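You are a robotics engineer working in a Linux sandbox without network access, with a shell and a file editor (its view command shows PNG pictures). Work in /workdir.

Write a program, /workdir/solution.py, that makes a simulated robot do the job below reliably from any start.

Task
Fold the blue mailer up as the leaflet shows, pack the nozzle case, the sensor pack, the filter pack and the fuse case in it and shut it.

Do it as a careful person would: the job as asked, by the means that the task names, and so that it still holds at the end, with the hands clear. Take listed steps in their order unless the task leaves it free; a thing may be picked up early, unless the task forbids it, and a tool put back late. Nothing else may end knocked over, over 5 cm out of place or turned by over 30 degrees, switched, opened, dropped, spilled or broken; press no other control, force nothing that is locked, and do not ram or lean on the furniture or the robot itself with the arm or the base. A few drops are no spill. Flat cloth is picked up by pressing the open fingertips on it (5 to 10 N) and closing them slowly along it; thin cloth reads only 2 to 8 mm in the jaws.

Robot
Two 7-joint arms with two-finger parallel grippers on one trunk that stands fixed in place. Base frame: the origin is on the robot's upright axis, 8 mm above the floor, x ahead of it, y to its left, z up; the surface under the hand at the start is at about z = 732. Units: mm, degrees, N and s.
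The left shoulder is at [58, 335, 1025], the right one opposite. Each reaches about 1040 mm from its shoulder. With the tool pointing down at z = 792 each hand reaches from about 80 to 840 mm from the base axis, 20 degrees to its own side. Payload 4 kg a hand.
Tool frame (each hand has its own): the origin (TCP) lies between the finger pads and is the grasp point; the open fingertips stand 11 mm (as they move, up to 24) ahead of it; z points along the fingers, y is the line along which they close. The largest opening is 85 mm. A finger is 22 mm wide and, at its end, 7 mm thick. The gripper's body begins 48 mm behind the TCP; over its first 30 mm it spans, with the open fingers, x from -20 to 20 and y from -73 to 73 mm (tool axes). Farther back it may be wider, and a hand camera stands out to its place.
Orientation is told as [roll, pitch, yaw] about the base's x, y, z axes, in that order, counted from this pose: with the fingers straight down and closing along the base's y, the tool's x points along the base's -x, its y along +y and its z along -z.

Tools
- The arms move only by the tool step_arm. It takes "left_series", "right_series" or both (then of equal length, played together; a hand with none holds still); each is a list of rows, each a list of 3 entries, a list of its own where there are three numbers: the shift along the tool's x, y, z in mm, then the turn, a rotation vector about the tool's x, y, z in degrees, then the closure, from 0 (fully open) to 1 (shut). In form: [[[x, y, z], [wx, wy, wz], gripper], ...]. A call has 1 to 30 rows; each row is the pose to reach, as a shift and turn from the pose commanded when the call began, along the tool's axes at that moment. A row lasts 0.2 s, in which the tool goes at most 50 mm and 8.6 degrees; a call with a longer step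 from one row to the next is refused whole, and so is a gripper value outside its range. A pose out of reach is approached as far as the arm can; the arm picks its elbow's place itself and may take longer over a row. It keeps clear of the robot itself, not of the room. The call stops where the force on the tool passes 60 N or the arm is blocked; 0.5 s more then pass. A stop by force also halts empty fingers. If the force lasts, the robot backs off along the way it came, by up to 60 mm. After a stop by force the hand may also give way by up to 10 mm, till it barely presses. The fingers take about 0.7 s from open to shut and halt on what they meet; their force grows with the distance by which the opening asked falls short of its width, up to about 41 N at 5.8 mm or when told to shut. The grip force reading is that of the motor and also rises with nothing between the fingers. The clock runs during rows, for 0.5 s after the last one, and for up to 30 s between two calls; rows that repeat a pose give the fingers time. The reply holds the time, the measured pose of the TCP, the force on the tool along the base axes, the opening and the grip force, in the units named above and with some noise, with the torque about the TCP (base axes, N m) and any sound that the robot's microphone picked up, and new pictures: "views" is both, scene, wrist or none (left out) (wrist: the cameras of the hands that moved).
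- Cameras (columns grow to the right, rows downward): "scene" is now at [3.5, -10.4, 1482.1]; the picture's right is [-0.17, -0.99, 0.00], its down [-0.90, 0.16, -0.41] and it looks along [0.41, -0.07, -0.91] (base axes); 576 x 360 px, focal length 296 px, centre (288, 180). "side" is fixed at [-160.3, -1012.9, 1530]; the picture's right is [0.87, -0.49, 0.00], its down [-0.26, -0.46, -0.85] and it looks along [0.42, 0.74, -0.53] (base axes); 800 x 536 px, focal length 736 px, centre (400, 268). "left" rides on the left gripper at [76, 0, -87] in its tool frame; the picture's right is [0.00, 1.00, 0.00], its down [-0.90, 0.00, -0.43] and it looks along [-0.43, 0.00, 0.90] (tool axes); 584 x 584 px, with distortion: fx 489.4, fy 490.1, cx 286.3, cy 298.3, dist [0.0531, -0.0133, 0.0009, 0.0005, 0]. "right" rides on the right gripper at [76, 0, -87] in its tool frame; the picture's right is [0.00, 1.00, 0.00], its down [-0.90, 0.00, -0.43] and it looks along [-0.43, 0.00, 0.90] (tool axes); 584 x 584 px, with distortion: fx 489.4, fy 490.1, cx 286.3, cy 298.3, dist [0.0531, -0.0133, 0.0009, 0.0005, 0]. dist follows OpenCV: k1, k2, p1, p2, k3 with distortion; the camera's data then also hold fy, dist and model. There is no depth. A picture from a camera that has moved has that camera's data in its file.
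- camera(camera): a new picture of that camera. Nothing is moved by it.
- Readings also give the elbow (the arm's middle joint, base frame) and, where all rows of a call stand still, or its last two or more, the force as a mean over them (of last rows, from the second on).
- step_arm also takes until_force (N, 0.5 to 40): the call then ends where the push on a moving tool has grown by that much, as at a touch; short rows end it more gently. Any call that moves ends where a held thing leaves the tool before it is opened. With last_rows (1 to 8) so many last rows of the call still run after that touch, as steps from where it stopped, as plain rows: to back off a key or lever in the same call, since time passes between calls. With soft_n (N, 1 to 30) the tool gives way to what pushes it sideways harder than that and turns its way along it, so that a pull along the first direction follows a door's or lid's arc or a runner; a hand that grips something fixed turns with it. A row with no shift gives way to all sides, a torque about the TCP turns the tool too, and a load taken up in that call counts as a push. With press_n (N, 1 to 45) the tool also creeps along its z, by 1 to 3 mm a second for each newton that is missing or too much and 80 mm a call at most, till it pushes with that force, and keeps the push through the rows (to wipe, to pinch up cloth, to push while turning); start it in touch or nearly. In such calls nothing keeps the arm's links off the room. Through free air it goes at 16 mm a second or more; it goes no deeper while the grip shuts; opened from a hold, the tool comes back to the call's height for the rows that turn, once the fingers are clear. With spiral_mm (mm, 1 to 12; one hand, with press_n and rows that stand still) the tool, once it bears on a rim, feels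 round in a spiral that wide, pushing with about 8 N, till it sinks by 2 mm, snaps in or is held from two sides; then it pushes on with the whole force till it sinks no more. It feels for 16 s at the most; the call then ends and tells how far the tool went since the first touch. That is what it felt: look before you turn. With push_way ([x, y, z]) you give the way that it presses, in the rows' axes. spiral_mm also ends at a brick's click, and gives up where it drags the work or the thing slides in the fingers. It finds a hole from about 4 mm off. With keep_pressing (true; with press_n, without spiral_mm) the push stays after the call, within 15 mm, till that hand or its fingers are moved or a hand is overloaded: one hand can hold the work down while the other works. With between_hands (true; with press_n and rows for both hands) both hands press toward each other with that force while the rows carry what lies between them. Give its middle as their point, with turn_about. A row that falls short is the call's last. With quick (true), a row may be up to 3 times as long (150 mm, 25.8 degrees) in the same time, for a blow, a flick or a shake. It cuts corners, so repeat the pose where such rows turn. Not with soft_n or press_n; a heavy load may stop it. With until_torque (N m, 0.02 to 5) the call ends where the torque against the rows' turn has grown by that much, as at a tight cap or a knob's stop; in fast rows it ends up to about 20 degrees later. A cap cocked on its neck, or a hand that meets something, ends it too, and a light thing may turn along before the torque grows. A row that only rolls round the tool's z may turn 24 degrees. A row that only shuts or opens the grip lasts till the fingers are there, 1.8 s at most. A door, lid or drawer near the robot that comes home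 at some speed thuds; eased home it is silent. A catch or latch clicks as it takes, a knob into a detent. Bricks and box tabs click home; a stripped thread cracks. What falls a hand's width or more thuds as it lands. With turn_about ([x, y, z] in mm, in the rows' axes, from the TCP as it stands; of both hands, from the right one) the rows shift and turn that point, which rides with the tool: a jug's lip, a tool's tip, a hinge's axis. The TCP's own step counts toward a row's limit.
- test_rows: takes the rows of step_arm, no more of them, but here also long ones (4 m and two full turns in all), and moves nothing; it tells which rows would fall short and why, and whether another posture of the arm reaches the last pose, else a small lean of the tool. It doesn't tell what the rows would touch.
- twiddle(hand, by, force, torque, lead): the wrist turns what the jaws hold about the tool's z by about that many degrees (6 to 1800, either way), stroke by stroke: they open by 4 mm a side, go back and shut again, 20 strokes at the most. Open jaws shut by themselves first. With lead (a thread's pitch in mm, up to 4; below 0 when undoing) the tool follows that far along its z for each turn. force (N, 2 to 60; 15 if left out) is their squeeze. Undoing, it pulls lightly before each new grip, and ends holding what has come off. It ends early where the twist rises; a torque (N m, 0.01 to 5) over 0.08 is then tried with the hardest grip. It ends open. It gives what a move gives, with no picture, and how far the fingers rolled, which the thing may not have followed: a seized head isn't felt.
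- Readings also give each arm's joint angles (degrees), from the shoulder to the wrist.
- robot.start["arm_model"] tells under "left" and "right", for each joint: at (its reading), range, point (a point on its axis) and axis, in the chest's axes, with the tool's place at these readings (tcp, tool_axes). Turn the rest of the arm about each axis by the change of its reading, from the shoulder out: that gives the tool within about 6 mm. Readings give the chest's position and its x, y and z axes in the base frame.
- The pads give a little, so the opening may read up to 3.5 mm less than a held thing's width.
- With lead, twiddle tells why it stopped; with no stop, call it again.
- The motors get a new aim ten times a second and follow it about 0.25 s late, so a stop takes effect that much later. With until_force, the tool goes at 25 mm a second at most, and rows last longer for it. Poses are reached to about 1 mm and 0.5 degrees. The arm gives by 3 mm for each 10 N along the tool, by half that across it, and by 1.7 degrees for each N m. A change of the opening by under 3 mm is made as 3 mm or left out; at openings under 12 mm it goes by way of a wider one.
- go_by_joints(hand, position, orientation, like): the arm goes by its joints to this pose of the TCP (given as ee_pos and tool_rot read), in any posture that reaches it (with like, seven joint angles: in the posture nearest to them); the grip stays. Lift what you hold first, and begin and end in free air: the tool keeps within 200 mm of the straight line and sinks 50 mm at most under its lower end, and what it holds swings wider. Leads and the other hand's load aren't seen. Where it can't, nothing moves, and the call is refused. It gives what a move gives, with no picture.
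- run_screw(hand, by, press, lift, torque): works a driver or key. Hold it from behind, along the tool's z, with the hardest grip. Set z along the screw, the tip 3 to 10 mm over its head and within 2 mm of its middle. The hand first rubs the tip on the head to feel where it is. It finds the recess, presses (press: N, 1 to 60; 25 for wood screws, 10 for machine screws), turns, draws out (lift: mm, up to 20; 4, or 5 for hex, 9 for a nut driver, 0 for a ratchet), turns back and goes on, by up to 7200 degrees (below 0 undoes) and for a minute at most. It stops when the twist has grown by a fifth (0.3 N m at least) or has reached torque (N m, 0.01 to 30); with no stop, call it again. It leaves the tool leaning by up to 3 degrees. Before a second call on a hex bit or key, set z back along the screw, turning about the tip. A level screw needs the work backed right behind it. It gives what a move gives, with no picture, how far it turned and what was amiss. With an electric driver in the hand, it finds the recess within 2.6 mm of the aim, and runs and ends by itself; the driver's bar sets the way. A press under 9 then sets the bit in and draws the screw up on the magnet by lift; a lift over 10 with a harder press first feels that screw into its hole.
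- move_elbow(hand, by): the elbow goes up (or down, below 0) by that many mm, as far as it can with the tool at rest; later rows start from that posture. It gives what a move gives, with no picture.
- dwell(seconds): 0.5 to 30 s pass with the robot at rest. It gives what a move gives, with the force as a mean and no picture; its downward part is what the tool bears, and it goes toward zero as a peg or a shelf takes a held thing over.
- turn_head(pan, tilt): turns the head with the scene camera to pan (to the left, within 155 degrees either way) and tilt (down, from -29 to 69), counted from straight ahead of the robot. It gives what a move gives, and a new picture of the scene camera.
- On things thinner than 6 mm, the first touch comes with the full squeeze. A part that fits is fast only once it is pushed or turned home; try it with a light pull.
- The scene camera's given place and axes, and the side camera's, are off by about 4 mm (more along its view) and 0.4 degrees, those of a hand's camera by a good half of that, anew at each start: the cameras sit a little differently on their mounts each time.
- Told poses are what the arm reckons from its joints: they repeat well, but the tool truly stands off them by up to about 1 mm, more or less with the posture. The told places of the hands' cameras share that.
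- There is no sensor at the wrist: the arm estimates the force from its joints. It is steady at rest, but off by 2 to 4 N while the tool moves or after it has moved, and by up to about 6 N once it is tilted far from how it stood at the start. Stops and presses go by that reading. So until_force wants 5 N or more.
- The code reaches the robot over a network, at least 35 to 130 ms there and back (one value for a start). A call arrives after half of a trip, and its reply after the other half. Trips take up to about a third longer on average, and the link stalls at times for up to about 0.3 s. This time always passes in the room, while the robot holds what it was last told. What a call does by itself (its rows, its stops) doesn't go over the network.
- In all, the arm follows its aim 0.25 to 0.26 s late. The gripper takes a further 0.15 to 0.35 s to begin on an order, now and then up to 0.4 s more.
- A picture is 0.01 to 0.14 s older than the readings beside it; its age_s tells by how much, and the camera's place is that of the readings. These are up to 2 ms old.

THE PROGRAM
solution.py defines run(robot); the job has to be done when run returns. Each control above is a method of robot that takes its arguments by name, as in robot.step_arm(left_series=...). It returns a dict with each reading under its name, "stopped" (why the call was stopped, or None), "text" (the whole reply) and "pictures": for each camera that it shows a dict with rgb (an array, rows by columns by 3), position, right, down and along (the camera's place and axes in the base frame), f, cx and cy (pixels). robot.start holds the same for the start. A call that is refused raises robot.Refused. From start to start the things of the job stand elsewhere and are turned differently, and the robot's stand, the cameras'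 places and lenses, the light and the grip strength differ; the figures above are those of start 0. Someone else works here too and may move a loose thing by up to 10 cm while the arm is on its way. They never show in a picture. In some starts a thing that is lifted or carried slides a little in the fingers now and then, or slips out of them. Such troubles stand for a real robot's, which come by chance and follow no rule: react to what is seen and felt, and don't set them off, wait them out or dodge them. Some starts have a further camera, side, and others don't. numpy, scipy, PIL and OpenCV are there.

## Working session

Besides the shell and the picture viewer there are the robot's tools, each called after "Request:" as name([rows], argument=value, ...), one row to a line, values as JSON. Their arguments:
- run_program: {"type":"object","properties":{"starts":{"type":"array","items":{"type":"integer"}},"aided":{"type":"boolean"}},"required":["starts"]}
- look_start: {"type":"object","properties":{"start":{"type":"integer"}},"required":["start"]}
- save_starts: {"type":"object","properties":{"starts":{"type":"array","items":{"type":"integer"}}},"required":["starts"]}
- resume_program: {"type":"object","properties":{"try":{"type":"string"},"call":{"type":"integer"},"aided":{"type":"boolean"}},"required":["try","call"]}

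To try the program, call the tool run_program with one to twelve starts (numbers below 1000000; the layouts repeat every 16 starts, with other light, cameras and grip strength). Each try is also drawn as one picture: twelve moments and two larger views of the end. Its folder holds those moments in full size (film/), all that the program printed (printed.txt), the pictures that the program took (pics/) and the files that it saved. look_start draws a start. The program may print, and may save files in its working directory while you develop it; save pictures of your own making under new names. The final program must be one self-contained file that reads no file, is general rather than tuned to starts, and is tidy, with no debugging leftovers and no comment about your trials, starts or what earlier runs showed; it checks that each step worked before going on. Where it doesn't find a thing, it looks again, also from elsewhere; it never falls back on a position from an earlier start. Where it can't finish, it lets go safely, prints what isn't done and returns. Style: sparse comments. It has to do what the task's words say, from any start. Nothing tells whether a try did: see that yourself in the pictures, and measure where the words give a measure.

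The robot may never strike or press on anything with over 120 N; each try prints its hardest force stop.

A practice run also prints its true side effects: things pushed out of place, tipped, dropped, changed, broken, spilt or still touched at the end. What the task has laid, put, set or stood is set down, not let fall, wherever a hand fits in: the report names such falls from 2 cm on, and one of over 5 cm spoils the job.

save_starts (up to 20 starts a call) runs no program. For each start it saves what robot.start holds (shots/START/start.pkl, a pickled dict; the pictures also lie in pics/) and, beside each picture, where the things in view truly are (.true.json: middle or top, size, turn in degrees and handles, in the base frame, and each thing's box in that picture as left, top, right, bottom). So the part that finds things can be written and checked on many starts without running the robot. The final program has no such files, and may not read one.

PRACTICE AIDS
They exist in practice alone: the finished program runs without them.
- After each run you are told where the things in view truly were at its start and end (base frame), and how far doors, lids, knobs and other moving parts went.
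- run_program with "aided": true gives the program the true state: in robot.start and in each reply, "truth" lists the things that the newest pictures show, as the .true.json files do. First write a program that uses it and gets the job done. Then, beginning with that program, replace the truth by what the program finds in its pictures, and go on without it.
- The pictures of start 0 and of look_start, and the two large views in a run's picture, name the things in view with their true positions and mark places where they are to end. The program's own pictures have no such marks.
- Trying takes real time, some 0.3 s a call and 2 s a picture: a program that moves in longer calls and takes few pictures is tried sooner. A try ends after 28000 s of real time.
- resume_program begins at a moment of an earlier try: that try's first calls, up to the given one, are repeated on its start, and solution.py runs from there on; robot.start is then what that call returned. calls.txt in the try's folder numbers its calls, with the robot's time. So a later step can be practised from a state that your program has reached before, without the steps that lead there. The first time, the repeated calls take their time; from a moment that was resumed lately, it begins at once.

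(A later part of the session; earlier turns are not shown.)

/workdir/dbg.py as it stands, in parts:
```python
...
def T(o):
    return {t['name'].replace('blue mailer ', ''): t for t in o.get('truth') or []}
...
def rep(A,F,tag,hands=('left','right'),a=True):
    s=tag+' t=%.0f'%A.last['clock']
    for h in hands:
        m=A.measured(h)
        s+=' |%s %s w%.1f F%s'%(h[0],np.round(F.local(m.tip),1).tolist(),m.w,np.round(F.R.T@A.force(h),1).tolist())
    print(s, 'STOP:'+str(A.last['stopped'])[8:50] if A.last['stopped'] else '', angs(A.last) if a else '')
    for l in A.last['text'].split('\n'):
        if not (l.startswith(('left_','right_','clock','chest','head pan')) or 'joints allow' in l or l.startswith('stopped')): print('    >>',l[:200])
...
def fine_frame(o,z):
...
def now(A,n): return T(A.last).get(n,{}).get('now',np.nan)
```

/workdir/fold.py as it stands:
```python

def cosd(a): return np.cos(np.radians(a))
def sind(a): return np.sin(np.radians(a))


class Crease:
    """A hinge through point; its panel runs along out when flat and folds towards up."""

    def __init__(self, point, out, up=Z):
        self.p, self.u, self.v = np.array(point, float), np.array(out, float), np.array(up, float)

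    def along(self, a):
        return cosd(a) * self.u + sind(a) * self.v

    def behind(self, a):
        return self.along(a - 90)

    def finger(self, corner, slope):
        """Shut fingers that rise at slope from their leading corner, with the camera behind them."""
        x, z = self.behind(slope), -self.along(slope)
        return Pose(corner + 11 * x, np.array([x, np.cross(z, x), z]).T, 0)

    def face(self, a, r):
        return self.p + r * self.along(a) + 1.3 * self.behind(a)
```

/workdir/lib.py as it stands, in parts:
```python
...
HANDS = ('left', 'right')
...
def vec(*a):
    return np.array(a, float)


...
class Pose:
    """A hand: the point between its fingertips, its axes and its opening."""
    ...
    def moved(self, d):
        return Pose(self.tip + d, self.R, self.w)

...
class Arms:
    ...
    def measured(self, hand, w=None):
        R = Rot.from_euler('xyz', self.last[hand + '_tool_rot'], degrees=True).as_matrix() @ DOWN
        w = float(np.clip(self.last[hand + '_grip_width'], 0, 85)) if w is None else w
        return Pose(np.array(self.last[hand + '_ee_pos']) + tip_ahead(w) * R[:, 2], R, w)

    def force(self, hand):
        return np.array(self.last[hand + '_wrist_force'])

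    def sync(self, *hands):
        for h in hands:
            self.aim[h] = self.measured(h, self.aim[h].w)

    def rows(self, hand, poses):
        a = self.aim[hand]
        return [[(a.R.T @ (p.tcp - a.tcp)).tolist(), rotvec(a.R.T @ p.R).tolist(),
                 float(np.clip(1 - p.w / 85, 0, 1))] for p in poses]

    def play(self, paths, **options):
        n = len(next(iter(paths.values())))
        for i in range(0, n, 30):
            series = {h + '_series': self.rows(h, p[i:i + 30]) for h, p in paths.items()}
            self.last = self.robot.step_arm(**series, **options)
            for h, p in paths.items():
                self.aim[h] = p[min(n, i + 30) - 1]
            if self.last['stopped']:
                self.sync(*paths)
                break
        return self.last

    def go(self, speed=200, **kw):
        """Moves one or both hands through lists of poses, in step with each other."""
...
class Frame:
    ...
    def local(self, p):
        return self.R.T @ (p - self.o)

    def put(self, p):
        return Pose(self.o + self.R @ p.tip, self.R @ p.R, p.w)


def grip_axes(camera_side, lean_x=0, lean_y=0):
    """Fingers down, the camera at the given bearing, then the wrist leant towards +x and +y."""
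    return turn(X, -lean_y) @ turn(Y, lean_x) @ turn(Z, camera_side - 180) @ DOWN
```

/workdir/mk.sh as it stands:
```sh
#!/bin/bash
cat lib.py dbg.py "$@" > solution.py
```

```bash
cd /workdir
cat > e4.py <<'E'

def hold(A,F,hand,p,n=30):
    A.go(**{hand:F.put(p.moved(Z*6))})
    A.go(**{hand:[F.put(p.moved(Z*6))]*8},press_n=n,keep_pressing=True,push_way=(A.aim[hand].R.T@-Z).tolist())
    A.sync(hand)
def touch(A,F,hand,p):
    A.go(**{hand:F.put(p.moved(Z*6))})
    A.go(speed=10,**{hand:F.put(p.moved(Z*-6))},until_force=5)
    return F.local(A.measured(hand,p.w).tip)[2]
def run(robot):
    A=Arms(robot); z=T(robot.start)['blue mailer']['foot_top_z'][0]; F=fine_frame(robot.start,z)
    sg={'left':-1,'right':1}
    N=lambda h,x,y,z:Pose([sg[h]*x,y,z],grip_axes(0 if sg[h]>0 else 180,sg[h]*1.0),0)
    A.go(**{h:F.put(N(h,135,122,100)) for h in HANDS})
    z0={h:touch(A,F,h,N(h,135,122,0)) for h in HANDS}; print(z0)
    A.go(speed=30,**{h:F.put(N(h,117.5,117.5,z0[h]-1)) for h in HANDS}); rep(A,F,'seat')
    for G in (Frame([480,80,z],F.yaw+15),Frame([460,100,z],-180)):
        A.go(speed=80,**{h:G.put(N(h,117.5,117.5,z0[h]-1)) for h in HANDS}); rep(A,G,'carried')
    A.go(speed=60,**{h:[G.put(N(h,121,119,z0[h])),G.put(N(h,124,120,60))] for h in HANDS})
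    F=fine_frame(A.last,z)
    C=Crease([35,-56.5,1.3],-Y); L=57
    A.go(left=F.put(C.finger(vec(35,-119,100),90)),right=F.put(Pose([35,25,60],grip_axes(90,0,25),85)))
    hold(A,F,'right',Pose([35,25,0],grip_axes(90,0,25),85),35); rep(A,F,'hold',('right',))
    z0=touch(A,F,'left',C.finger(vec(35,-119,0),90))
    A.go(speed=30,left=[F.put(C.finger(vec(35,-113.5+8,z0-.3),90))]*2); rep(A,F,'preload')
    def edge(a):
        pre=np.interp(a,[0,20,50],[8,8,0]); s=np.interp(a,[0,20,70],[0,1,12]); psi=np.interp(a,[0,6,30,70],[90,90,60,65])
        c=C.face(a,L-pre)+Z*z0 if a<=70 else C.face(a,45)+Z*z0
        if a<=70: c=c-s*C.along(psi)
        return F.put(C.finger(c,psi))
    a0=0
    for a1 in (24,48,72,96,120,144):
        A.go(speed=60,left=[edge(a) for a in range(a0+6,a1+1,6)]); a0=a1; rep(A,F,'a%d'%a1,('left',))
    A.go(speed=80,left=[edge(a) for a in range(141,70,-6)]); rep(A,F,'back',('left',))
    A.go(left=A.aim['left'].moved(F.R@vec(0,-40,60))); rep(A,F,'off',('left',))
E
./mk.sh fold.py e4.py
```

```text
(no output)
```

Request:
run_program(starts=[10], aided=true)

```text
start 10: the program ran to its end; ended at 52 s after 24 calls; force stops 0; side effects: spares mailer is still touched; picture: runs/019_start10/film.png
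truly, at the start (base frame, mm): blue mailer middle [538.0, 18.0, 741.0], turned -175.0 degrees; nozzle case middle [432.0, 307.0, 748.0], turned 39.0 degrees; blue mailer inside top [538.0, 14.0, 743.0], turned -175.0 degrees; sensor pack middle [598.0, 303.0, 748.0], turned -131.0 degrees; filter pack middle [379.0, -230.0, 748.0], turned 130.0 degrees; fuse case middle [552.0, -352.0, 748.0], turned 171.0 degrees; blue mailer front wall middle [531.0, 102.0, 741.0], turned to 0.0 degrees (shut 90.0, open 0.0); blue mailer right front ear middle [412.0, 92.0, 741.0], turned to -0.0 degrees (shut 90.0, open 0.0); blue mailer tuck flap middle [557.0, -229.0, 741.0], turned to -0.0 degrees (shut 90.0, open 0.0); blue mailer right lid wing middle [444.0, -159.0, 741.0], turned to 0.0 degrees (shut 90.0, open 0.0); blue mailer lid middle [551.0, -150.0, 741.0], turned to -0.0 degrees (shut 90.0, open 0.0); blue mailer left front ear middle [651.0, 111.0, 741.0], turned to -0.0 degrees (shut 90.0, open 0.0); blue mailer back wall middle [545.0, -67.0, 741.0], turned to -0.0 degrees (shut 90.0, open 0.0); blue mailer right outer wall middle [411.0, 8.0, 741.0], turned to -0.0 degrees (shut 90.0, open 0.0); blue mailer right back ear middle [425.0, -75.0, 741.0], turned to 0.0 degrees (shut 90.0, open 0.0); blue mailer left lid wing middle [659.0, -142.0, 741.0], turned to 0.0 degrees (shut 90.0, open 0.0)
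truly, at the end (base frame, mm): blue mailer middle [538.0, 18.0, 741.0], turned -176.0 degrees; nozzle case middle [432.0, 307.0, 748.0], turned 39.0 degrees; blue mailer inside top [539.0, 14.0, 743.0], turned -176.0 degrees; sensor pack middle [598.0, 303.0, 748.0], turned -131.0 degrees; filter pack middle [379.0, -230.0, 748.0], turned 130.0 degrees; fuse case middle [552.0, -352.0, 748.0], turned 171.0 degrees; blue mailer back wall middle [545.0, -67.0, 741.0], turned to 0.0 degrees (shut 90.0, open 0.0); blue mailer right back ear middle [425.0, -75.0, 741.0], turned to 0.0 degrees (shut 90.0, open 0.0); blue mailer right outer wall middle [412.0, 8.0, 741.0], turned to 0.0 degrees (shut 90.0, open 0.0); blue mailer front wall middle [532.0, 103.0, 741.0], turned to -0.0 degrees (shut 90.0, open 0.0); blue mailer lid middle [551.0, -150.0, 741.0], turned to -0.0 degrees (shut 90.0, open 0.0); blue mailer right wall top middle [380.0, 6.0, 741.0], turned to -0.0 degrees (shut 90.0, open 0.0); blue mailer right front ear middle [412.0, 92.0, 741.0], turned to 0.0 degrees (shut 90.0, open 0.0); blue mailer right lid wing middle [444.0, -159.0, 741.0], turned to 0.0 degrees (shut 90.0, open 0.0); blue mailer left back ear middle [664.0, -56.0, 741.0], turned to 0.0 degrees (shut 90.0, open 0.0); blue mailer left outer wall middle [665.0, 28.0, 741.0], turned to 0.0 degrees (shut 90.0, open 0.0)
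truly, parts that move: blue mailer front wall turns from 90 (shut) to 0 (open) degrees: 0 at the start, 0 to 0 on the way, -0 at the end; blue mailer right front ear turns from 90 (shut) to 0 (open) degrees: -0 at the start, -0 to -0 on the way, 0 at the end; blue mailer tuck flap turns from 90 (shut) to 0 (open) degrees: -0 at the start, -0 to -0 on the way, -0 at the end; blue mailer right lid wing turns from 90 (shut) to 0 (open) degrees: 0 at the start, 0 to 0 on the way, 0 at the end; blue mailer lid turns from 90 (shut) to 0 (open) degrees: -0 at the start, -0 to -0 on the way, -0 at the end; blue mailer left front ear turns from 90 (shut) to 0 (open) degrees: -0 at the start, -0 to -0 on the way, -0 at the end; blue mailer back wall turns from 90 (shut) to 0 (open) degrees: -0 at the start, -0 to -0 on the way, 0 at the end; blue mailer right outer wall turns from 90 (shut) to 0 (open) degrees: -0 at the start, -0 to -0 on the way, 0 at the end
{'left': np.float64(10.884462933672918), 'right': np.float64(9.385596880272029)}
seat t=15 |l [-101.1, 73.9, 25.9] w0.0 F[0.7, -0.1, -1.6] |r [112.5, 124.9, 23.9] w0.0 F[-0.4, 0.3, -0.4]   M[538.0, 18.0, 741.0] y-175 t0
carried t=17 |l [-149.2, 79.1, 25.5] w0.0 F[0.8, 0.5, 0.2] |r [114.5, 126.6, 23.9] w0.0 F[0.9, 0.6, 0.0]   M[538.0, 18.0, 741.0] y-175 t0
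carried t=18 |l [-128.1, 50.3, 25.1] w0.0 F[-0.6, 1.5, 0.5] |r [110.9, 125.3, 24.3] w0.0 F[-0.5, 0.5, -0.2]   M[538.0, 18.0, 741.0] y-175 t0
hold t=33 |r [28.2, 33.3, 6.1] w85.0 F[6.5, 4.3, 36.4]   M[538.0, 18.0, 741.0] y-175 t0
preload t=38 |l [-40.4, -198.6, 22.0] w0.0 F[0.6, -0.4, 0.6] |r [28.1, 33.2, 6.1] w85.0 F[6.2, 4.2, 36.1]   M[538.0, 18.0, 741.0] y-175 t0
a24 t=40 |l [-39.0, -194.2, 36.5] w0.0 F[1.1, 0.9, 0.5]   M[538.0, 18.0, 741.0] y-175 t0
a48 t=42 |l [-35.5, -184.4, 52.6] w0.0 F[1.3, 0.3, 1.4]   M[538.0, 18.0, 741.0] y-175 t0
a72 t=44 |l [-28.2, -165.9, 60.7] w0.0 F[-0.5, 0.6, 0.0]   M[538.0, 18.0, 741.0] y-175 t0
a96 t=45 |l [-21.8, -148.2, 62.9] w0.0 F[-0.4, 0.3, 0.4]   M[538.0, 18.0, 741.0] y-175 t0
a120 t=46 |l [-15.1, -131.0, 57.7] w0.0 F[0.3, 0.2, 1.3]   M[538.0, 18.0, 741.0] y-176 t0
a144 t=48 |l [-10.2, -117.8, 45.4] w0.0 F[-0.5, -0.4, 0.2]   M[538.0, 18.0, 741.0] y-176 t0
back t=51 |l [-27.6, -164.2, 61.5] w0.0 F[-0.9, 2.3, 0.4]   M[538.0, 18.0, 741.0] y-176 t0
off t=52 |l [-40.8, -202.6, 121.6] w0.0 F[0.8, 1.6, 0.2]   M[538.0, 18.0, 741.0] y-176 t0
```

```bash
cd /workdir && head -c 2500 runs/019_start10/calls.txt; ls runs/019_start10 runs/019_start10/film
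```

```text
1 6.8 s step_arm
2 8.2 s step_arm
3 10.0 s step_arm
4 11.2 s step_arm
5 12.9 s step_arm
6 14.6 s step_arm
7 16.6 s step_arm
8 18.4 s step_arm
9 20.2 s step_arm
10 27.6 s step_arm
11 30.1 s step_arm
12 31.1 s step_arm
13 33.3 s step_arm
14 34.5 s step_arm
15 36.3 s step_arm
16 37.9 s step_arm
17 39.9 s step_arm
18 42.2 s step_arm
19 43.7 s step_arm
20 45.1 s step_arm
21 46.5 s step_arm
22 47.9 s step_arm
23 50.9 s step_arm
24 52.1 s step_arm
runs/019_start10:
calls.txt
film
film.png
pics
printed.txt
solution.py

runs/019_start10/film:
00_0s.png
01_7s.png
02_13s.png
03_13s.png
04_18s.png
05_28s.png
06_33s.png
07_40s.png
08_45s.png
09_45s.png
10_51s.png
11_52s.png
```

View /workdir/runs/019_start10/film.png

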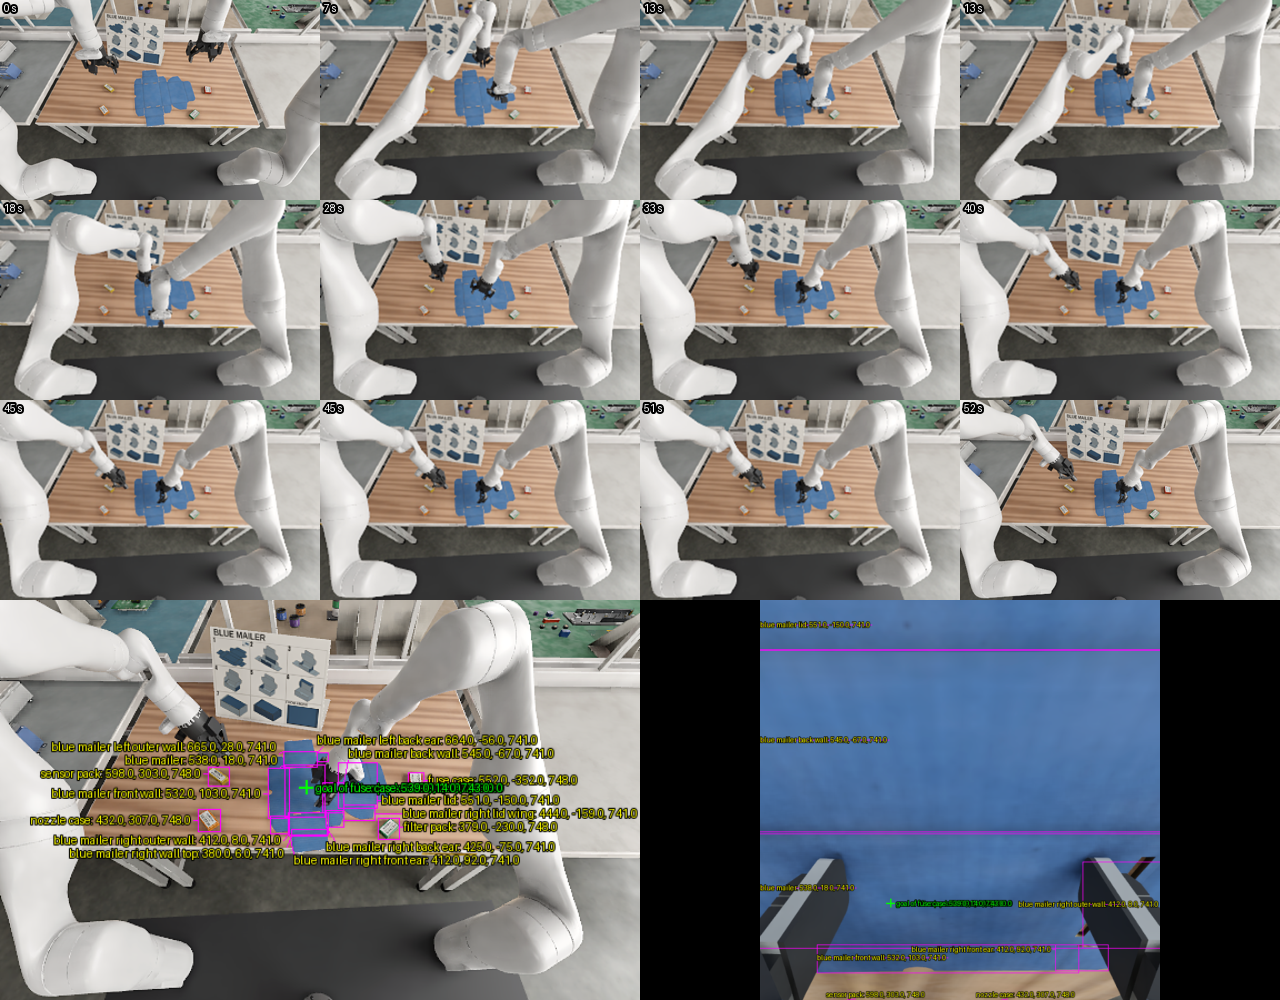

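```bash
cd /workdir && cat > e5.py <<'E'

def run(robot):
    A=Arms(robot); z=T(robot.start)['blue mailer']['foot_top_z'][0]; F=fine_frame(robot.start,z)
    sg={'left':-1,'right':1}
    N=lambda h,x,y,z:Pose([sg[h]*x,y,z],grip_axes(0 if sg[h]>0 else 180,sg[h]*1.0),0)
    A.go(**{h:F.put(N(h,135,122,100)) for h in HANDS}); print(A.last['text']); rep(A,F,'a')
    A.sync(*HANDS)
    A.go(**{h:F.put(N(h,135,122,100)) for h in HANDS}); rep(A,F,'b')
    A.sync(*HANDS)
    print(robot.test_rows(left_series=A.rows('left',[F.put(N('left',135,122,10))])))
    import json; print(json.dumps(robot.start['arm_model'],default=lambda a:np.asarray(a).tolist()))
E
./mk.sh fold.py e5.py
```

```text
(no output)
```

Request:
run_program(starts=[10], aided=true)

```text
start 10: the program ran to its end; ended at 8 s after 3 calls; force stops 0; side effects: none; picture: runs/020_start10/film.png
truly, at the start (base frame, mm): blue mailer middle [538.0, 18.0, 741.0], turned -175.0 degrees; nozzle case middle [432.0, 307.0, 748.0], turned 39.0 degrees; blue mailer inside top [538.0, 14.0, 743.0], turned -175.0 degrees; sensor pack middle [598.0, 303.0, 748.0], turned -131.0 degrees; filter pack middle [379.0, -230.0, 748.0], turned 130.0 degrees; fuse case middle [552.0, -352.0, 748.0], turned 171.0 degrees; blue mailer front wall middle [531.0, 102.0, 741.0], turned to 0.0 degrees (shut 90.0, open 0.0); blue mailer right front ear middle [412.0, 92.0, 741.0], turned to -0.0 degrees (shut 90.0, open 0.0); blue mailer tuck flap middle [557.0, -229.0, 741.0], turned to -0.0 degrees (shut 90.0, open 0.0); blue mailer right lid wing middle [444.0, -159.0, 741.0], turned to 0.0 degrees (shut 90.0, open 0.0); blue mailer lid middle [551.0, -150.0, 741.0], turned to -0.0 degrees (shut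 90.0, open 0.0); blue mailer left front ear middle [651.0, 111.0, 741.0], turned to -0.0 degrees (shut 90.0, open 0.0); blue mailer back wall middle [545.0, -67.0, 741.0], turned to -0.0 degrees (shut 90.0, open 0.0); blue mailer right outer wall middle [411.0, 8.0, 741.0], turned to -0.0 degrees (shut 90.0, open 0.0); blue mailer right back ear middle [425.0, -75.0, 741.0], turned to 0.0 degrees (shut 90.0, open 0.0); blue mailer left lid wing middle [659.0, -142.0, 741.0], turned to 0.0 degrees (shut 90.0, open 0.0)
truly, at the end (base frame, mm): blue mailer middle [538.0, 18.0, 741.0], turned -175.0 degrees; nozzle case middle [432.0, 307.0, 748.0], turned 39.0 degrees; blue mailer inside top [538.0, 14.0, 743.0], turned -175.0 degrees; sensor pack middle [598.0, 303.0, 748.0], turned -131.0 degrees; filter pack middle [379.0, -230.0, 748.0], turned 130.0 degrees; fuse case middle [552.0, -352.0, 748.0], turned 171.0 degrees; blue mailer left back ear middle [664.0, -56.0, 741.0], turned to 0.0 degrees (shut 90.0, open 0.0); blue mailer right back ear middle [425.0, -75.0, 741.0], turned to 0.0 degrees (shut 90.0, open 0.0); blue mailer right lid wing middle [444.0, -159.0, 741.0], turned to 0.0 degrees (shut 90.0, open 0.0); blue mailer left lid wing middle [659.0, -142.0, 741.0], turned to 0.0 degrees (shut 90.0, open 0.0); blue mailer left outer wall middle [664.0, 28.0, 741.0], turned to -0.0 degrees (shut 90.0, open 0.0); blue mailer left wall top middle [696.0, 31.0, 741.0], turned to 0.0 degrees (shut 90.0, open 0.0); blue mailer left inner wall middle [727.0, 33.0, 741.0], turned to 0.0 degrees (shut 90.0, open 0.0); blue mailer back wall middle [545.0, -67.0, 741.0], turned to -0.0 degrees (shut 90.0, open 0.0); blue mailer right outer wall middle [411.0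, 8.0, 741.0], turned to -0.0 degrees (shut 90.0, open 0.0); blue mailer right wall top middle [379.0, 5.0, 741.0], turned to 0.0 degrees (shut 90.0, open 0.0)
truly, parts that move: blue mailer front wall turns from 90 (shut) to 0 (open) degrees: 0 at the start, 0 to 0 on the way, 0 at the end; blue mailer right front ear turns from 90 (shut) to 0 (open) degrees: -0 at the start, -0 to -0 on the way, -0 at the end; blue mailer tuck flap turns from 90 (shut) to 0 (open) degrees: -0 at the start, -0 to -0 on the way, -0 at the end; blue mailer right lid wing turns from 90 (shut) to 0 (open) degrees: 0 at the start, 0 to 0 on the way, 0 at the end; blue mailer lid turns from 90 (shut) to 0 (open) degrees: -0 at the start, -0 to -0 on the way, -0 at the end; blue mailer left front ear turns from 90 (shut) to 0 (open) degrees: -0 at the start, -0 to -0 on the way, -0 at the end; blue mailer back wall turns from 90 (shut) to 0 (open) degrees: -0 at the start, -0 to -0 on the way, -0 at the end; blue mailer right outer wall turns from 90 (shut) to 0 (open) degrees: -0 at the start, -0 to -0 on the way, -0 at the end
36.0, 26.0, 741.0], 'now': -0.0, 'shut_open': [90.0, 0.0]}, {'name': 'blue mailer left wall top', 'centre': [696.0, 31.0, 741.0], 'moves': 'turns', 'axis': [0.08, -1.0, 0.0], 'pivot': [693.0, 30.0, 741.0], 'now': 0.0, 'shut_open': [90.0, 0.0]}, {'name': 'blue mailer left inner wall', 'centre': [727.0, 33.0, 741.0], 'handles': [[748.0, 35.0, 741.0]], 'moves': 'turns', 'axis': [0.08, -1.0, 0.0], 'pivot': [699.0, 31.0, 741.0], 'now': 0.0, 'shut_open': [90.0, 0.0]}, {'name': 'blue mailer back wall', 'centre': [545.0, -67.0, 741.0], 'moves': 'turns', 'axis': [-1.0, -0.08, 0.0], 'pivot': [542.0, -38.0, 741.0], 'now': -0.0, 'shut_open': [90.0, 0.0]}, {'name': 'blue mailer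 right outer wall', 'centre': [411.0, 8.0, 741.0], 'moves': 'turns', 'axis': [-0.08, 1.0, 0.0], 'pivot': [440.0, 10.0, 741.0], 'now': -0.0, 'shut_open': [90.0, 0.0]}, {'name': 'blue mailer right wall top', 'centre': [379.0, 5.0, 741.0], 'moves': 'turns', 'axis': [-0.08, 1.0, 0.0], 'pivot': [383.0, 6.0, 741.0], 'now': 0.0, 'shut_open': [90.0, 0.0]}], 'pictures': {}}
{"left": {"at": [-18.07, 27.98, -48.08, 87.46, 21.23, 74.07, 147.37], "range": [[-175.0, 175.0], [-126.0, 126.0], [-175.0, 175.0], [2.0, 145.0], [-175.0, 175.0], [-117.0, 117.0], [-175.0, 175.0]], "point": [[60.0, 330.0, -128.4], [58.3, 335.1, 0.0], [150.2, 371.8, 185.8], [241.4, 397.0, 373.8], [407.7, 283.9, 318.9], [493.5, 228.9, 289.9], [493.4, 228.6, 122.4]], "axis": [[0.0, 0.0, -1.0], [-0.3101, 0.9507, 0.0], [0.446, 0.1455, 0.8831], [0.4175, 0.839, -0.3491], [0.8107, -0.5174, -0.274], [0.5378, 0.8431, -0.0009], [-0.0001, -0.0011, -1.0]], "slides": [false, false, false, false, false, false, false], "tcp": [493.3, 228.4, -19.6], "tool_axes": [[-1.0, -0.0017, 0.0001], [-0.0017, 1.0, -0.0011], [-0.0001, -0.0011, -1.0]]}, "right": {"at": [-21.18, 31.18, -61.13, 78.43, 27.08, 85.74, 141.72], "range": [[-175.0, 175.0], [-126.0, 126.0], [-175.0, 175.0], [2.0, 145.0], [-175.0, 175.0], [-117.0, 117.0], [-175.0, 175.0]], "point": [[60.0, -330.0, -128.4], [58.1, -335.0, 0.0], [157.3, -380.3, 180.0], [255.5, -415.1, 362.9], [415.6, -282.0, 350.5], [498.6, -216.6, 342.7], [498.7, -216.5, 175.2]], "axis": [[0.0, 0.0, 1.0], [0.3613, 0.9325, 0.0], [-0.4828, 0.187, -0.8555], [-0.5241, 0.7209, 0.4534], [-0.7842, -0.6162, 0.0734], [-0.6179, 0.7863, -0.0007], [-0.0012, 0.0, 1.0]], "slides": [false, false, false, false, false, false, false], "tcp": [498.9, -216.5, 33.2], "tool_axes": [[-1.0, 0.0021, -0.0012], [0.0021, 1.0, 0.0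], [0.0012, 0.0, -1.0]]}}
```

```bash
cd /workdir && cut -c1-900 runs/020_start10/printed.txt | head -40
```

```text
clock: 6.8
left_ee_pos: [660.3, -56.2, 880.8]
left_tool_rot: [0.3, -0.5, 164.3]
left_wrist_force: [-0.6, -0.3, 1.1]
left_ft_torque: [0.22, 0.04, 0.15]
left_grip_width: 6.6
left_grasp_force: 0.1
left_joint angles: [32.4, 76.0, -0.8, 2.4, 0.3, 102.1, -16.9]
left_elbow: [406.9, 116.1, 1127.0]
left hand out of reach, approached as far as the arm can: row 25 (row 25: joint 4 at its end (1 is at the shoulder); short by 16.0 mm and 7.0 degrees)
right_ee_pos: [419.2, -122.3, 879.5]
right_tool_rot: [0.1, -0.8, 4.3]
right_wrist_force: [0.5, -0.2, -0.6]
right_ft_torque: [-0.08, -0.03, 0.02]
right_grip_width: 5.9
right_grasp_force: 0.1
right_joint angles: [-5.5, 37.1, -54.0, 106.4, 37.1, 55.1, 119.2]
right_elbow: [308.0, -362.2, 1363.8]
left joints allow a turn about the tool's z of: [190.0, -160.0]
right joints allow a turn about the tool's z of: [360.0, -80.0]
chest position: [-0.1, -0.1, 1024.8]
chest axes: [[1.0, 0.0, 0.0], [0.0, 1.0, 0.0], [0.0, 0.0, 1.0]]
head pan, tilt: [-2.9, 57.6]
a t=7 |l [-115.4, 84.2, 116.6] w6.6 F[0.6, 0.2, 1.1] |r [129.8, 129.9, 115.3] w5.9 F[-0.5, 0.2, -0.6]   M[538.0, 18.0, 741.0] y-175 t0
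    >> left hand out of reach, approached as far as the arm can: row 25 (row 25: joint 4 at its end (1 is at the shoulder); short by 16.0 mm and 7.0 degrees)
b t=8 |l [-116.2, 85.7, 115.3] w0.0 F[0.3, 0.7, 1.6] |r [131.5, 127.3, 109.9] w0.0 F[0.5, 0.7, 0.3]   M[538.0, 18.0, 741.0] y-175 t0
    >> left hand out of reach, approached as far as the arm can: row 1 (row 1: joint 4 at its end (1 is at the shoulder); short by 13.0 mm and 5.0 degrees)
{'stopped': None, 'text': 'left hand would fall short: row 1 (row 1: joint 4 at its end (1 is at the shoulder); short by 85.0 mm and 15.0 degrees; no clear posture reaches the last pose from here; it does with the tool turned by [-10.0, -11.0, 0.0] degrees about the base axes)', 'left hand would fall short': 'row 1 (row 1: joint 4 at its end (1 is at the shoulder); short by 85.0 mm and 15.0 degrees; no clear posture reaches the last pose from here; it does with the tool turned by [-10.0, -11.0, 0.0] degrees about the base axes)', 'truth': [{'name': 'blue mailer', 'centre': [538.0, 18.0, 741.0], 'size': [196.0, 113.0, 3.0], 'yaw': -175.0, 'tilt': 0, 'foot_top_z': [740.0, 743.0]}, {'name': 'nozzle case', 'centre': [432.0, 307.0, 748.0], 'size': [62.0, 36.0, 16.0], 'yaw': 39.0, 'tilt': 0, 'foot_top_z': [740.0, 756.0]}, {'name': 'blue mailer inside', 'top': [538.0, 14.0, 743.0], 'size': [152
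{"left": {"at": [-18.07, 27.98, -48.08, 87.46, 21.23, 74.07, 147.37], "range": [[-175.0, 175.0], [-126.0, 126.0], [-175.0, 175.0], [2.0, 145.0], [-175.0, 175.0], [-117.0, 117.0], [-175.0, 175.0]], "point": [[60.0, 330.0, -128.4], [58.3, 335.1, 0.0], [150.2, 371.8, 185.8], [241.4, 397.0, 373.8], [407.7, 283.9, 318.9], [493.5, 228.9, 289.9], [493.4, 228.6, 122.4]], "axis": [[0.0, 0.0, -1.0], [-0.3101, 0.9507, 0.0], [0.446, 0.1455, 0.8831], [0.4175, 0.839, -0.3491], [0.8107, -0.5174, -0.274], [0.5378, 0.8431, -0.0009], [-0.0001, -0.0011, -1.0]], "slides": [false, false, false, false, false, false, false], "tcp": [493.3, 228.4, -19.6], "tool_axes": [[-1.0, -0.0017, 0.0001], [-0.0017, 1.0, -0.0011], [-0.0001, -0.0011, -1.0]]}, "right": {"at": [-21.18, 31.18, -61.13, 78.43, 27.08, 85.74, 141.72], "range": [[-175.0, 175.0], [-126.0, 126.0], [-175.0, 175.0], [2.0, 145.0], [-175.0, 175.0], [-117.
```

```bash
cd /workdir
python3 - <<'E'
s=open('/workdir/lib.py').read()
s=s.replace("if self.last['stopped']:\n","if self.last['stopped'] or 'short by' in self.last['text']:\n")
open('/workdir/lib.py','w').write(s)
s=open('/workdir/e4.py').read()
i=s.index("    sg={"); j=s.index("    F=fine_frame(A.last,z)\n    C=")
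s=s[:i]+s[j:]
open('/workdir/e4.py','w').write(s)
E
./mk.sh fold.py e4.py
```

```text
(no output)
```

Request:
run_program(starts=[10], aided=true)

```text
start 10: the program ran to its end; ended at 31 s after 15 calls; force stops 0; side effects: spares mailer is still touched; picture: runs/021_start10/film.png
truly, at the start (base frame, mm): blue mailer middle [538.0, 18.0, 741.0], turned -175.0 degrees; nozzle case middle [432.0, 307.0, 748.0], turned 39.0 degrees; blue mailer inside top [538.0, 14.0, 743.0], turned -175.0 degrees; sensor pack middle [598.0, 303.0, 748.0], turned -131.0 degrees; filter pack middle [379.0, -230.0, 748.0], turned 130.0 degrees; fuse case middle [552.0, -352.0, 748.0], turned 171.0 degrees; blue mailer front wall middle [531.0, 102.0, 741.0], turned to 0.0 degrees (shut 90.0, open 0.0); blue mailer right front ear middle [412.0, 92.0, 741.0], turned to -0.0 degrees (shut 90.0, open 0.0); blue mailer tuck flap middle [557.0, -229.0, 741.0], turned to -0.0 degrees (shut 90.0, open 0.0); blue mailer right lid wing middle [444.0, -159.0, 741.0], turned to 0.0 degrees (shut 90.0, open 0.0); blue mailer lid middle [551.0, -150.0, 741.0], turned to -0.0 degrees (shut 90.0, open 0.0); blue mailer left front ear middle [651.0, 111.0, 741.0], turned to -0.0 degrees (shut 90.0, open 0.0); blue mailer back wall middle [545.0, -67.0, 741.0], turned to -0.0 degrees (shut 90.0, open 0.0); blue mailer right outer wall middle [411.0, 8.0, 741.0], turned to -0.0 degrees (shut 90.0, open 0.0); blue mailer right back ear middle [425.0, -75.0, 741.0], turned to 0.0 degrees (shut 90.0, open 0.0); blue mailer left lid wing middle [659.0, -142.0, 741.0], turned to 0.0 degrees (shut 90.0, open 0.0)
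truly, at the end (base frame, mm): blue mailer middle [539.0, 18.0, 741.0], turned -176.0 degrees; nozzle case middle [432.0, 307.0, 748.0], turned 39.0 degrees; blue mailer inside top [539.0, 14.0, 743.0], turned -176.0 degrees; sensor pack middle [598.0, 303.0, 748.0], turned -131.0 degrees; filter pack middle [379.0, -230.0, 748.0], turned 130.0 degrees; fuse case middle [552.0, -352.0, 748.0], turned 171.0 degrees; blue mailer back wall middle [545.0, -67.0, 741.0], turned to 0.0 degrees (shut 90.0, open 0.0); blue mailer right outer wall middle [412.0, 8.0, 741.0], turned to 0.0 degrees (shut 90.0, open 0.0); blue mailer front wall middle [534.0, 83.0, 768.0], turned to 70.8 degrees (shut 90.0, open 0.0); blue mailer right back ear middle [426.0, -75.0, 741.0], turned to 0.0 degrees (shut 90.0, open 0.0); blue mailer right front ear middle [415.0, 74.0, 767.0], turned to -1.2 degrees (shut 90.0, open 0.0); blue mailer right wall top middle [381.0, 6.0, 741.0], turned to -0.0 degrees (shut 90.0, open 0.0); blue mailer lid middle [552.0, -150.0, 741.0], turned to -0.0 degrees (shut 90.0, open 0.0); blue mailer right lid wing middle [444.0, -160.0, 741.0], turned to 0.0 degrees (shut 90.0, open 0.0); blue mailer right inner wall middle [349.0, 3.0, 741.0], turned to -0.0 degrees (shut 90.0, open 0.0); blue mailer left back ear middle [665.0, -57.0, 741.0], turned to 0.0 degrees (shut 90.0, open 0.0)
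truly, parts that move: blue mailer front wall turns from 90 (shut) to 0 (open) degrees: 0 at the start, 0 to 138.5 on the way, 70.8 at the end; blue mailer right front ear turns from 90 (shut) to 0 (open) degrees: -0 at the start, -6.2 to -0 on the way, -1.2 at the end; blue mailer tuck flap turns from 90 (shut) to 0 (open) degrees: -0 at the start, -0 to -0 on the way, -0 at the end; blue mailer right lid wing turns from 90 (shut) to 0 (open) degrees: 0 at the start, 0 to 0 on the way, 0 at the end; blue mailer lid turns from 90 (shut) to 0 (open) degrees: -0 at the start, -0 to -0 on the way, -0 at the end; blue mailer left front ear turns from 90 (shut) to 0 (open) degrees: -0 at the start, -6.2 to -0 on the way, -1.2 at the end; blue mailer back wall turns from 90 (shut) to 0 (open) degrees: -0 at the start, -0 to -0 on the way, 0 at the end; blue mailer right outer wall turns from 90 (shut) to 0 (open) degrees: -0 at the start, -0 to -0 on the way, 0 at the end
hold t=13 |r [34.0, 24.9, 6.2] w85.0 F[6.3, 5.5, 34.8]   M[538.0, 18.0, 741.0] y-175 t0
preload t=17 |l [34.8, -125.1, -0.6] w0.0 F[1.6, -11.6, 3.5] |r [33.8, 24.9, 6.1] w85.0 F[6.0, 5.2, 34.4]   M[538.0, 18.0, 741.0] y-175 t0
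a24 t=19 |l [34.4, -121.2, 11.8] w0.0 F[0.7, -11.3, -1.3]  fW=16 M[539.0, 18.0, 741.0] y-176 t0
a48 t=21 |l [34.0, -109.9, 31.0] w0.0 F[3.1, -12.9, 4.4]  fW=40 M[539.0, 18.0, 741.0] y-176 t0
a72 t=22 |l [34.1, -88.7, 47.9] w0.0 F[5.7, -13.5, 19.2]  fW=67 M[539.0, 18.0, 741.0] y-176 t0
a96 t=24 |l [34.2, -61.8, 52.7] w0.0 F[5.0, -1.5, 21.5]  fW=95 M[539.0, 17.0, 741.0] y-176 t0
a120 t=25 |l [35.1, -47.8, 34.9] w0.0 F[1.3, -3.7, 1.0]  fW=118 M[539.0, 18.0, 741.0] y-176 t0
a144 t=26 |l [35.2, -35.0, 25.4] w0.0 F[2.9, -6.5, 7.6]  fW=138 LfE=-6 RfE=-6 M[539.0, 18.0, 741.0] y-176 t0
back t=29 |l [34.8, -79.8, 39.3] w0.0 F[1.0, 1.5, 0.9]  fW=75 LfE=-1 RfE=-1 M[539.0, 18.0, 741.0] y-176 t0
off t=31 |l [35.1, -119.2, 98.2] w0.0 F[0.7, 0.6, 0.1]  fW=71 RfE=-1 M[539.0, 18.0, 741.0] y-176 t0
```

```bash
cd /workdir && cat > e6.py <<'E'

def run(robot):
    A=Arms(robot); z=740; F=Frame([538.6,17.8,z],-175.6)
    C=Crease([35,-56.5,0.7],-Y)
    P=lambda a:F.put(C.finger(C.face(a,45),np.interp(a,[70,120],[60,72])))
    A.go(left=P(60))
    for top,wait in ((135,0),(144,8),(153,0),(162,0),(168,0)):
        A.go(speed=80,left=[P(a) for a in range(63,top+1,3)])
        if wait: A.last=robot.dwell(seconds=wait)
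        n=now(A,'front wall'); rep(A,F,'a%d'%top,('left',))
        A.go(speed=100,left=[P(a) for a in range(top,59,-6)]); print('   %.1f -> %.1f'%(n,now(A,'front wall')))
    A.last=robot.dwell(seconds=20); print(now(A,'front wall'))
E
./mk.sh fold.py e6.py
```

```text
(no output)
```

Request:
resume_program(try="021_start10", call=15, aided=true)

```text
start 10: the program ran to its end; ended at 116 s after 16 calls; force stops 0; side effects: spares mailer is still touched; picture: runs/022_start10/film.png
truly, at the start (base frame, mm): blue mailer middle [538.0, 18.0, 741.0], turned -175.0 degrees; nozzle case middle [432.0, 307.0, 748.0], turned 39.0 degrees; blue mailer inside top [538.0, 14.0, 743.0], turned -175.0 degrees; sensor pack middle [598.0, 303.0, 748.0], turned -131.0 degrees; filter pack middle [379.0, -230.0, 748.0], turned 130.0 degrees; fuse case middle [552.0, -352.0, 748.0], turned 171.0 degrees; blue mailer front wall middle [531.0, 102.0, 741.0], turned to 0.0 degrees (shut 90.0, open 0.0); blue mailer right front ear middle [412.0, 92.0, 741.0], turned to -0.0 degrees (shut 90.0, open 0.0); blue mailer tuck flap middle [557.0, -229.0, 741.0], turned to -0.0 degrees (shut 90.0, open 0.0); blue mailer right lid wing middle [444.0, -159.0, 741.0], turned to 0.0 degrees (shut 90.0, open 0.0); blue mailer lid middle [551.0, -150.0, 741.0], turned to -0.0 degrees (shut 90.0, open 0.0); blue mailer left front ear middle [651.0, 111.0, 741.0], turned to -0.0 degrees (shut 90.0, open 0.0); blue mailer back wall middle [545.0, -67.0, 741.0], turned to -0.0 degrees (shut 90.0, open 0.0); blue mailer right outer wall middle [411.0, 8.0, 741.0], turned to -0.0 degrees (shut 90.0, open 0.0); blue mailer right back ear middle [425.0, -75.0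, 741.0], turned to 0.0 degrees (shut 90.0, open 0.0); blue mailer left lid wing middle [659.0, -142.0, 741.0], turned to 0.0 degrees (shut 90.0, open 0.0)
truly, at the end (base frame, mm): blue mailer middle [540.0, 18.0, 741.0], turned -176.0 degrees; nozzle case middle [432.0, 307.0, 748.0], turned 39.0 degrees; blue mailer inside top [540.0, 14.0, 743.0], turned -176.0 degrees; sensor pack middle [598.0, 303.0, 748.0], turned -131.0 degrees; filter pack middle [379.0, -230.0, 748.0], turned 130.0 degrees; fuse case middle [552.0, -352.0, 748.0], turned 171.0 degrees; blue mailer front wall middle [536.0, 74.0, 770.0], turned to 90.7 degrees (shut 90.0, open 0.0); blue mailer back wall middle [546.0, -67.0, 741.0], turned to 0.0 degrees (shut 90.0, open 0.0); blue mailer right front ear middle [419.0, 79.0, 769.0], turned to -34.4 degrees (shut 90.0, open 0.0); blue mailer right outer wall middle [413.0, 9.0, 741.0], turned to 0.0 degrees (shut 90.0, open 0.0); blue mailer right back ear middle [427.0, -74.0, 741.0], turned to 0.0 degrees (shut 90.0, open 0.0); blue mailer right wall top middle [381.0, 6.0, 741.0], turned to -0.0 degrees (shut 90.0, open 0.0); blue mailer lid middle [553.0, -150.0, 741.0], turned to -0.0 degrees (shut 90.0, open 0.0); blue mailer left front ear middle [650.0, 97.0, 769.0], turned to -34.4 degrees (shut 90.0, open 0.0); blue mailer right lid wing middle [445.0, -159.0, 741.0], turned to 0.0 degrees (shut 90.0, open 0.0); blue mailer right inner wall middle [350.0, 4.0, 741.0], turned to -0.0 degrees (shut 90.0, open 0.0)
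truly, parts that move: blue mailer front wall turns from 90 (shut) to 0 (open) degrees: 0 at the start, 0 to 159.2 on the way, 90.7 at the end; blue mailer right front ear turns from 90 (shut) to 0 (open) degrees: -0 at the start, -71.7 to -0 on the way, -34.4 at the end; blue mailer tuck flap turns from 90 (shut) to 0 (open) degrees: -0 at the start, -0 to -0 on the way, -0 at the end; blue mailer right lid wing turns from 90 (shut) to 0 (open) degrees: 0 at the start, 0 to 0 on the way, 0 at the end; blue mailer lid turns from 90 (shut) to 0 (open) degrees: -0 at the start, -0 to -0 on the way, -0 at the end; blue mailer left front ear turns from 90 (shut) to 0 (open) degrees: -0 at the start, -71.7 to -0 on the way, -34.4 at the end; blue mailer back wall turns from 90 (shut) to 0 (open) degrees: -0 at the start, -0 to -0 on the way, 0 at the end; blue mailer right outer wall turns from 90 (shut) to 0 (open) degrees: -0 at the start, -0 to -0 on the way, 0 at the end
a135 t=38 |l [34.5, -36.7, 31.2] w0.0 F[-0.9, -1.7, 3.8]  fW=134 LfE=-1 RfE=-1 M[539.0, 18.0, 741.0] y-176 t0
   133.7 -> 72.8
a144 t=56 |l [34.5, -33.2, 27.7] w0.0 F[0.5, -5.0, 6.0]  fW=140 LfE=-11 RfE=-11 M[539.0, 18.0, 741.0] y-176 t0
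   139.9 -> 83.0
a153 t=67 |l [34.6, -30.3, 24.1] w0.0 F[2.7, -6.7, 10.7]  fW=145 LfE=-23 RfE=-23 M[539.0, 18.0, 741.0] y-176 t0
   145.3 -> 84.7
a162 t=79 |l [34.6, -27.9, 20.4] w0.0 F[5.0, -8.1, 15.7]  fW=151 LfE=-40 RfE=-40 M[540.0, 18.0, 741.0] y-176 t0
   150.7 -> 87.5
a168 t=91 |l [34.8, -25.0, 14.0] w0.0 F[3.2, -5.3, 10.9]  fW=159 LfE=-72 RfE=-72 M[540.0, 18.0, 741.0] y-176 t0
   159.2 -> 90.7
90.7
```

```bash
cd /workdir && cat > e6.py <<'E'

def run(robot):
    A=Arms(robot); z=740; F=Frame([538.6,17.8,z],-175.6)
    C=Crease([35,-56.5,0.7],-Y)
    P=lambda a:F.put(C.finger(C.face(a,45),np.interp(a,[70,120],[60,72])))
    A.go(left=P(60))
    for top,wait in ((135,2),(135,4),(135,8),(135,16),(135,30),(135,30),(135,30)):
        A.go(speed=200,left=[P(a) for a in range(63,top+1,9)])
        if wait: A.last=robot.dwell(seconds=wait)
        n=now(A,'front wall'); f=F.R.T@A.force('left')
        A.go(speed=200,left=[P(a) for a in range(top,59,-9)]); print('  %d s %.1f -> %.1f'%(wait,n,now(A,'front wall')),f.round(1),now(A,'left front ear'))
    A.last=robot.dwell(seconds=30); print(now(A,'front wall'))
E
./mk.sh fold.py e6.py
```

```text
(no output)
```

Request:
resume_program(try="021_start10", call=15, aided=true)

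```text
start 10: the program ran to its end; ended at 221 s after 23 calls; force stops 0; side effects: spares mailer is still touched; picture: runs/023_start10/film.png
truly, at the start (base frame, mm): blue mailer middle [538.0, 18.0, 741.0], turned -175.0 degrees; nozzle case middle [432.0, 307.0, 748.0], turned 39.0 degrees; blue mailer inside top [538.0, 14.0, 743.0], turned -175.0 degrees; sensor pack middle [598.0, 303.0, 748.0], turned -131.0 degrees; filter pack middle [379.0, -230.0, 748.0], turned 130.0 degrees; fuse case middle [552.0, -352.0, 748.0], turned 171.0 degrees; blue mailer front wall middle [531.0, 102.0, 741.0], turned to 0.0 degrees (shut 90.0, open 0.0); blue mailer right front ear middle [412.0, 92.0, 741.0], turned to -0.0 degrees (shut 90.0, open 0.0); blue mailer tuck flap middle [557.0, -229.0, 741.0], turned to -0.0 degrees (shut 90.0, open 0.0); blue mailer right lid wing middle [444.0, -159.0, 741.0], turned to 0.0 degrees (shut 90.0, open 0.0); blue mailer lid middle [551.0, -150.0, 741.0], turned to -0.0 degrees (shut 90.0, open 0.0); blue mailer left front ear middle [651.0, 111.0, 741.0], turned to -0.0 degrees (shut 90.0, open 0.0); blue mailer back wall middle [545.0, -67.0, 741.0], turned to -0.0 degrees (shut 90.0, open 0.0); blue mailer right outer wall middle [411.0, 8.0, 741.0], turned to -0.0 degrees (shut 90.0, open 0.0); blue mailer right back ear middle [425.0, -75.0, 741.0], turned to 0.0 degrees (shut 90.0, open 0.0); blue mailer left lid wing middle [659.0, -142.0, 741.0], turned to 0.0 degrees (shut 90.0, open 0.0)
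truly, at the end (base frame, mm): blue mailer middle [540.0, 19.0, 741.0], turned -176.0 degrees; nozzle case middle [432.0, 307.0, 748.0], turned 39.0 degrees; blue mailer inside top [541.0, 15.0, 743.0], turned -176.0 degrees; sensor pack middle [598.0, 303.0, 748.0], turned -131.0 degrees; filter pack middle [379.0, -230.0, 748.0], turned 130.0 degrees; fuse case middle [552.0, -352.0, 748.0], turned 171.0 degrees; blue mailer front wall middle [536.0, 81.0, 769.0], turned to 77.9 degrees (shut 90.0, open 0.0); blue mailer back wall middle [547.0, -66.0, 741.0], turned to 0.0 degrees (shut 90.0, open 0.0); blue mailer right front ear middle [416.0, 72.0, 768.0], turned to -1.1 degrees (shut 90.0, open 0.0); blue mailer right outer wall middle [414.0, 9.0, 741.0], turned to 0.0 degrees (shut 90.0, open 0.0); blue mailer right back ear middle [427.0, -74.0, 741.0], turned to 0.0 degrees (shut 90.0, open 0.0); blue mailer right wall top middle [382.0, 6.0, 741.0], turned to -0.0 degrees (shut 90.0, open 0.0); blue mailer lid middle [553.0, -149.0, 741.0], turned to -0.0 degrees (shut 90.0, open 0.0); blue mailer right inner wall middle [351.0, 4.0, 741.0], turned to -0.0 degrees (shut 90.0, open 0.0); blue mailer right lid wing middle [446.0, -159.0, 741.0], turned to 0.0 degrees (shut 90.0, open 0.0); blue mailer left front ear middle [655.0, 90.0, 768.0], turned to -1.1 degrees (shut 90.0, open 0.0)
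truly, parts that move: blue mailer front wall turns from 90 (shut) to 0 (open) degrees: 0 at the start, 0 to 134.2 on the way, 77.9 at the end; blue mailer right front ear turns from 90 (shut) to 0 (open) degrees: -0 at the start, -1.2 to -0 on the way, -1.1 at the end; blue mailer tuck flap turns from 90 (shut) to 0 (open) degrees: -0 at the start, -0 to -0 on the way, -0 at the end; blue mailer right lid wing turns from 90 (shut) to 0 (open) degrees: 0 at the start, 0 to 0 on the way, 0 at the end; blue mailer lid turns from 90 (shut) to 0 (open) degrees: -0 at the start, -0 to -0 on the way, -0 at the end; blue mailer left front ear turns from 90 (shut) to 0 (open) degrees: -0 at the start, -1.2 to -0 on the way, -1.1 at the end; blue mailer back wall turns from 90 (shut) to 0 (open) degrees: -0 at the start, -0 to -0 on the way, 0 at the end; blue mailer right outer wall turns from 90 (shut) to 0 (open) degrees: -0 at the start, -0 to -0 on the way, 0 at the end
  2 s 133.5 -> 75.1 [ 0.3 -1.7  1.6] -1.2
  4 s 134.0 -> 77.2 [ 0.7 -3.   2.5] -1.2
  8 s 133.6 -> 77.2 [-1.1 -1.9  2.9] -1.2
  16 s 133.9 -> 77.6 [ 0.3 -2.7  1.6] -1.2
  30 s 133.9 -> 77.6 [-0.7 -3.6  2.3] -1.2
  30 s 133.4 -> 77.6 [ 0.  -2.2  2.2] -1.1
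  30 s 134.2 -> 77.9 [-0.7 -1.5  3.3] -1.1
77.9
```

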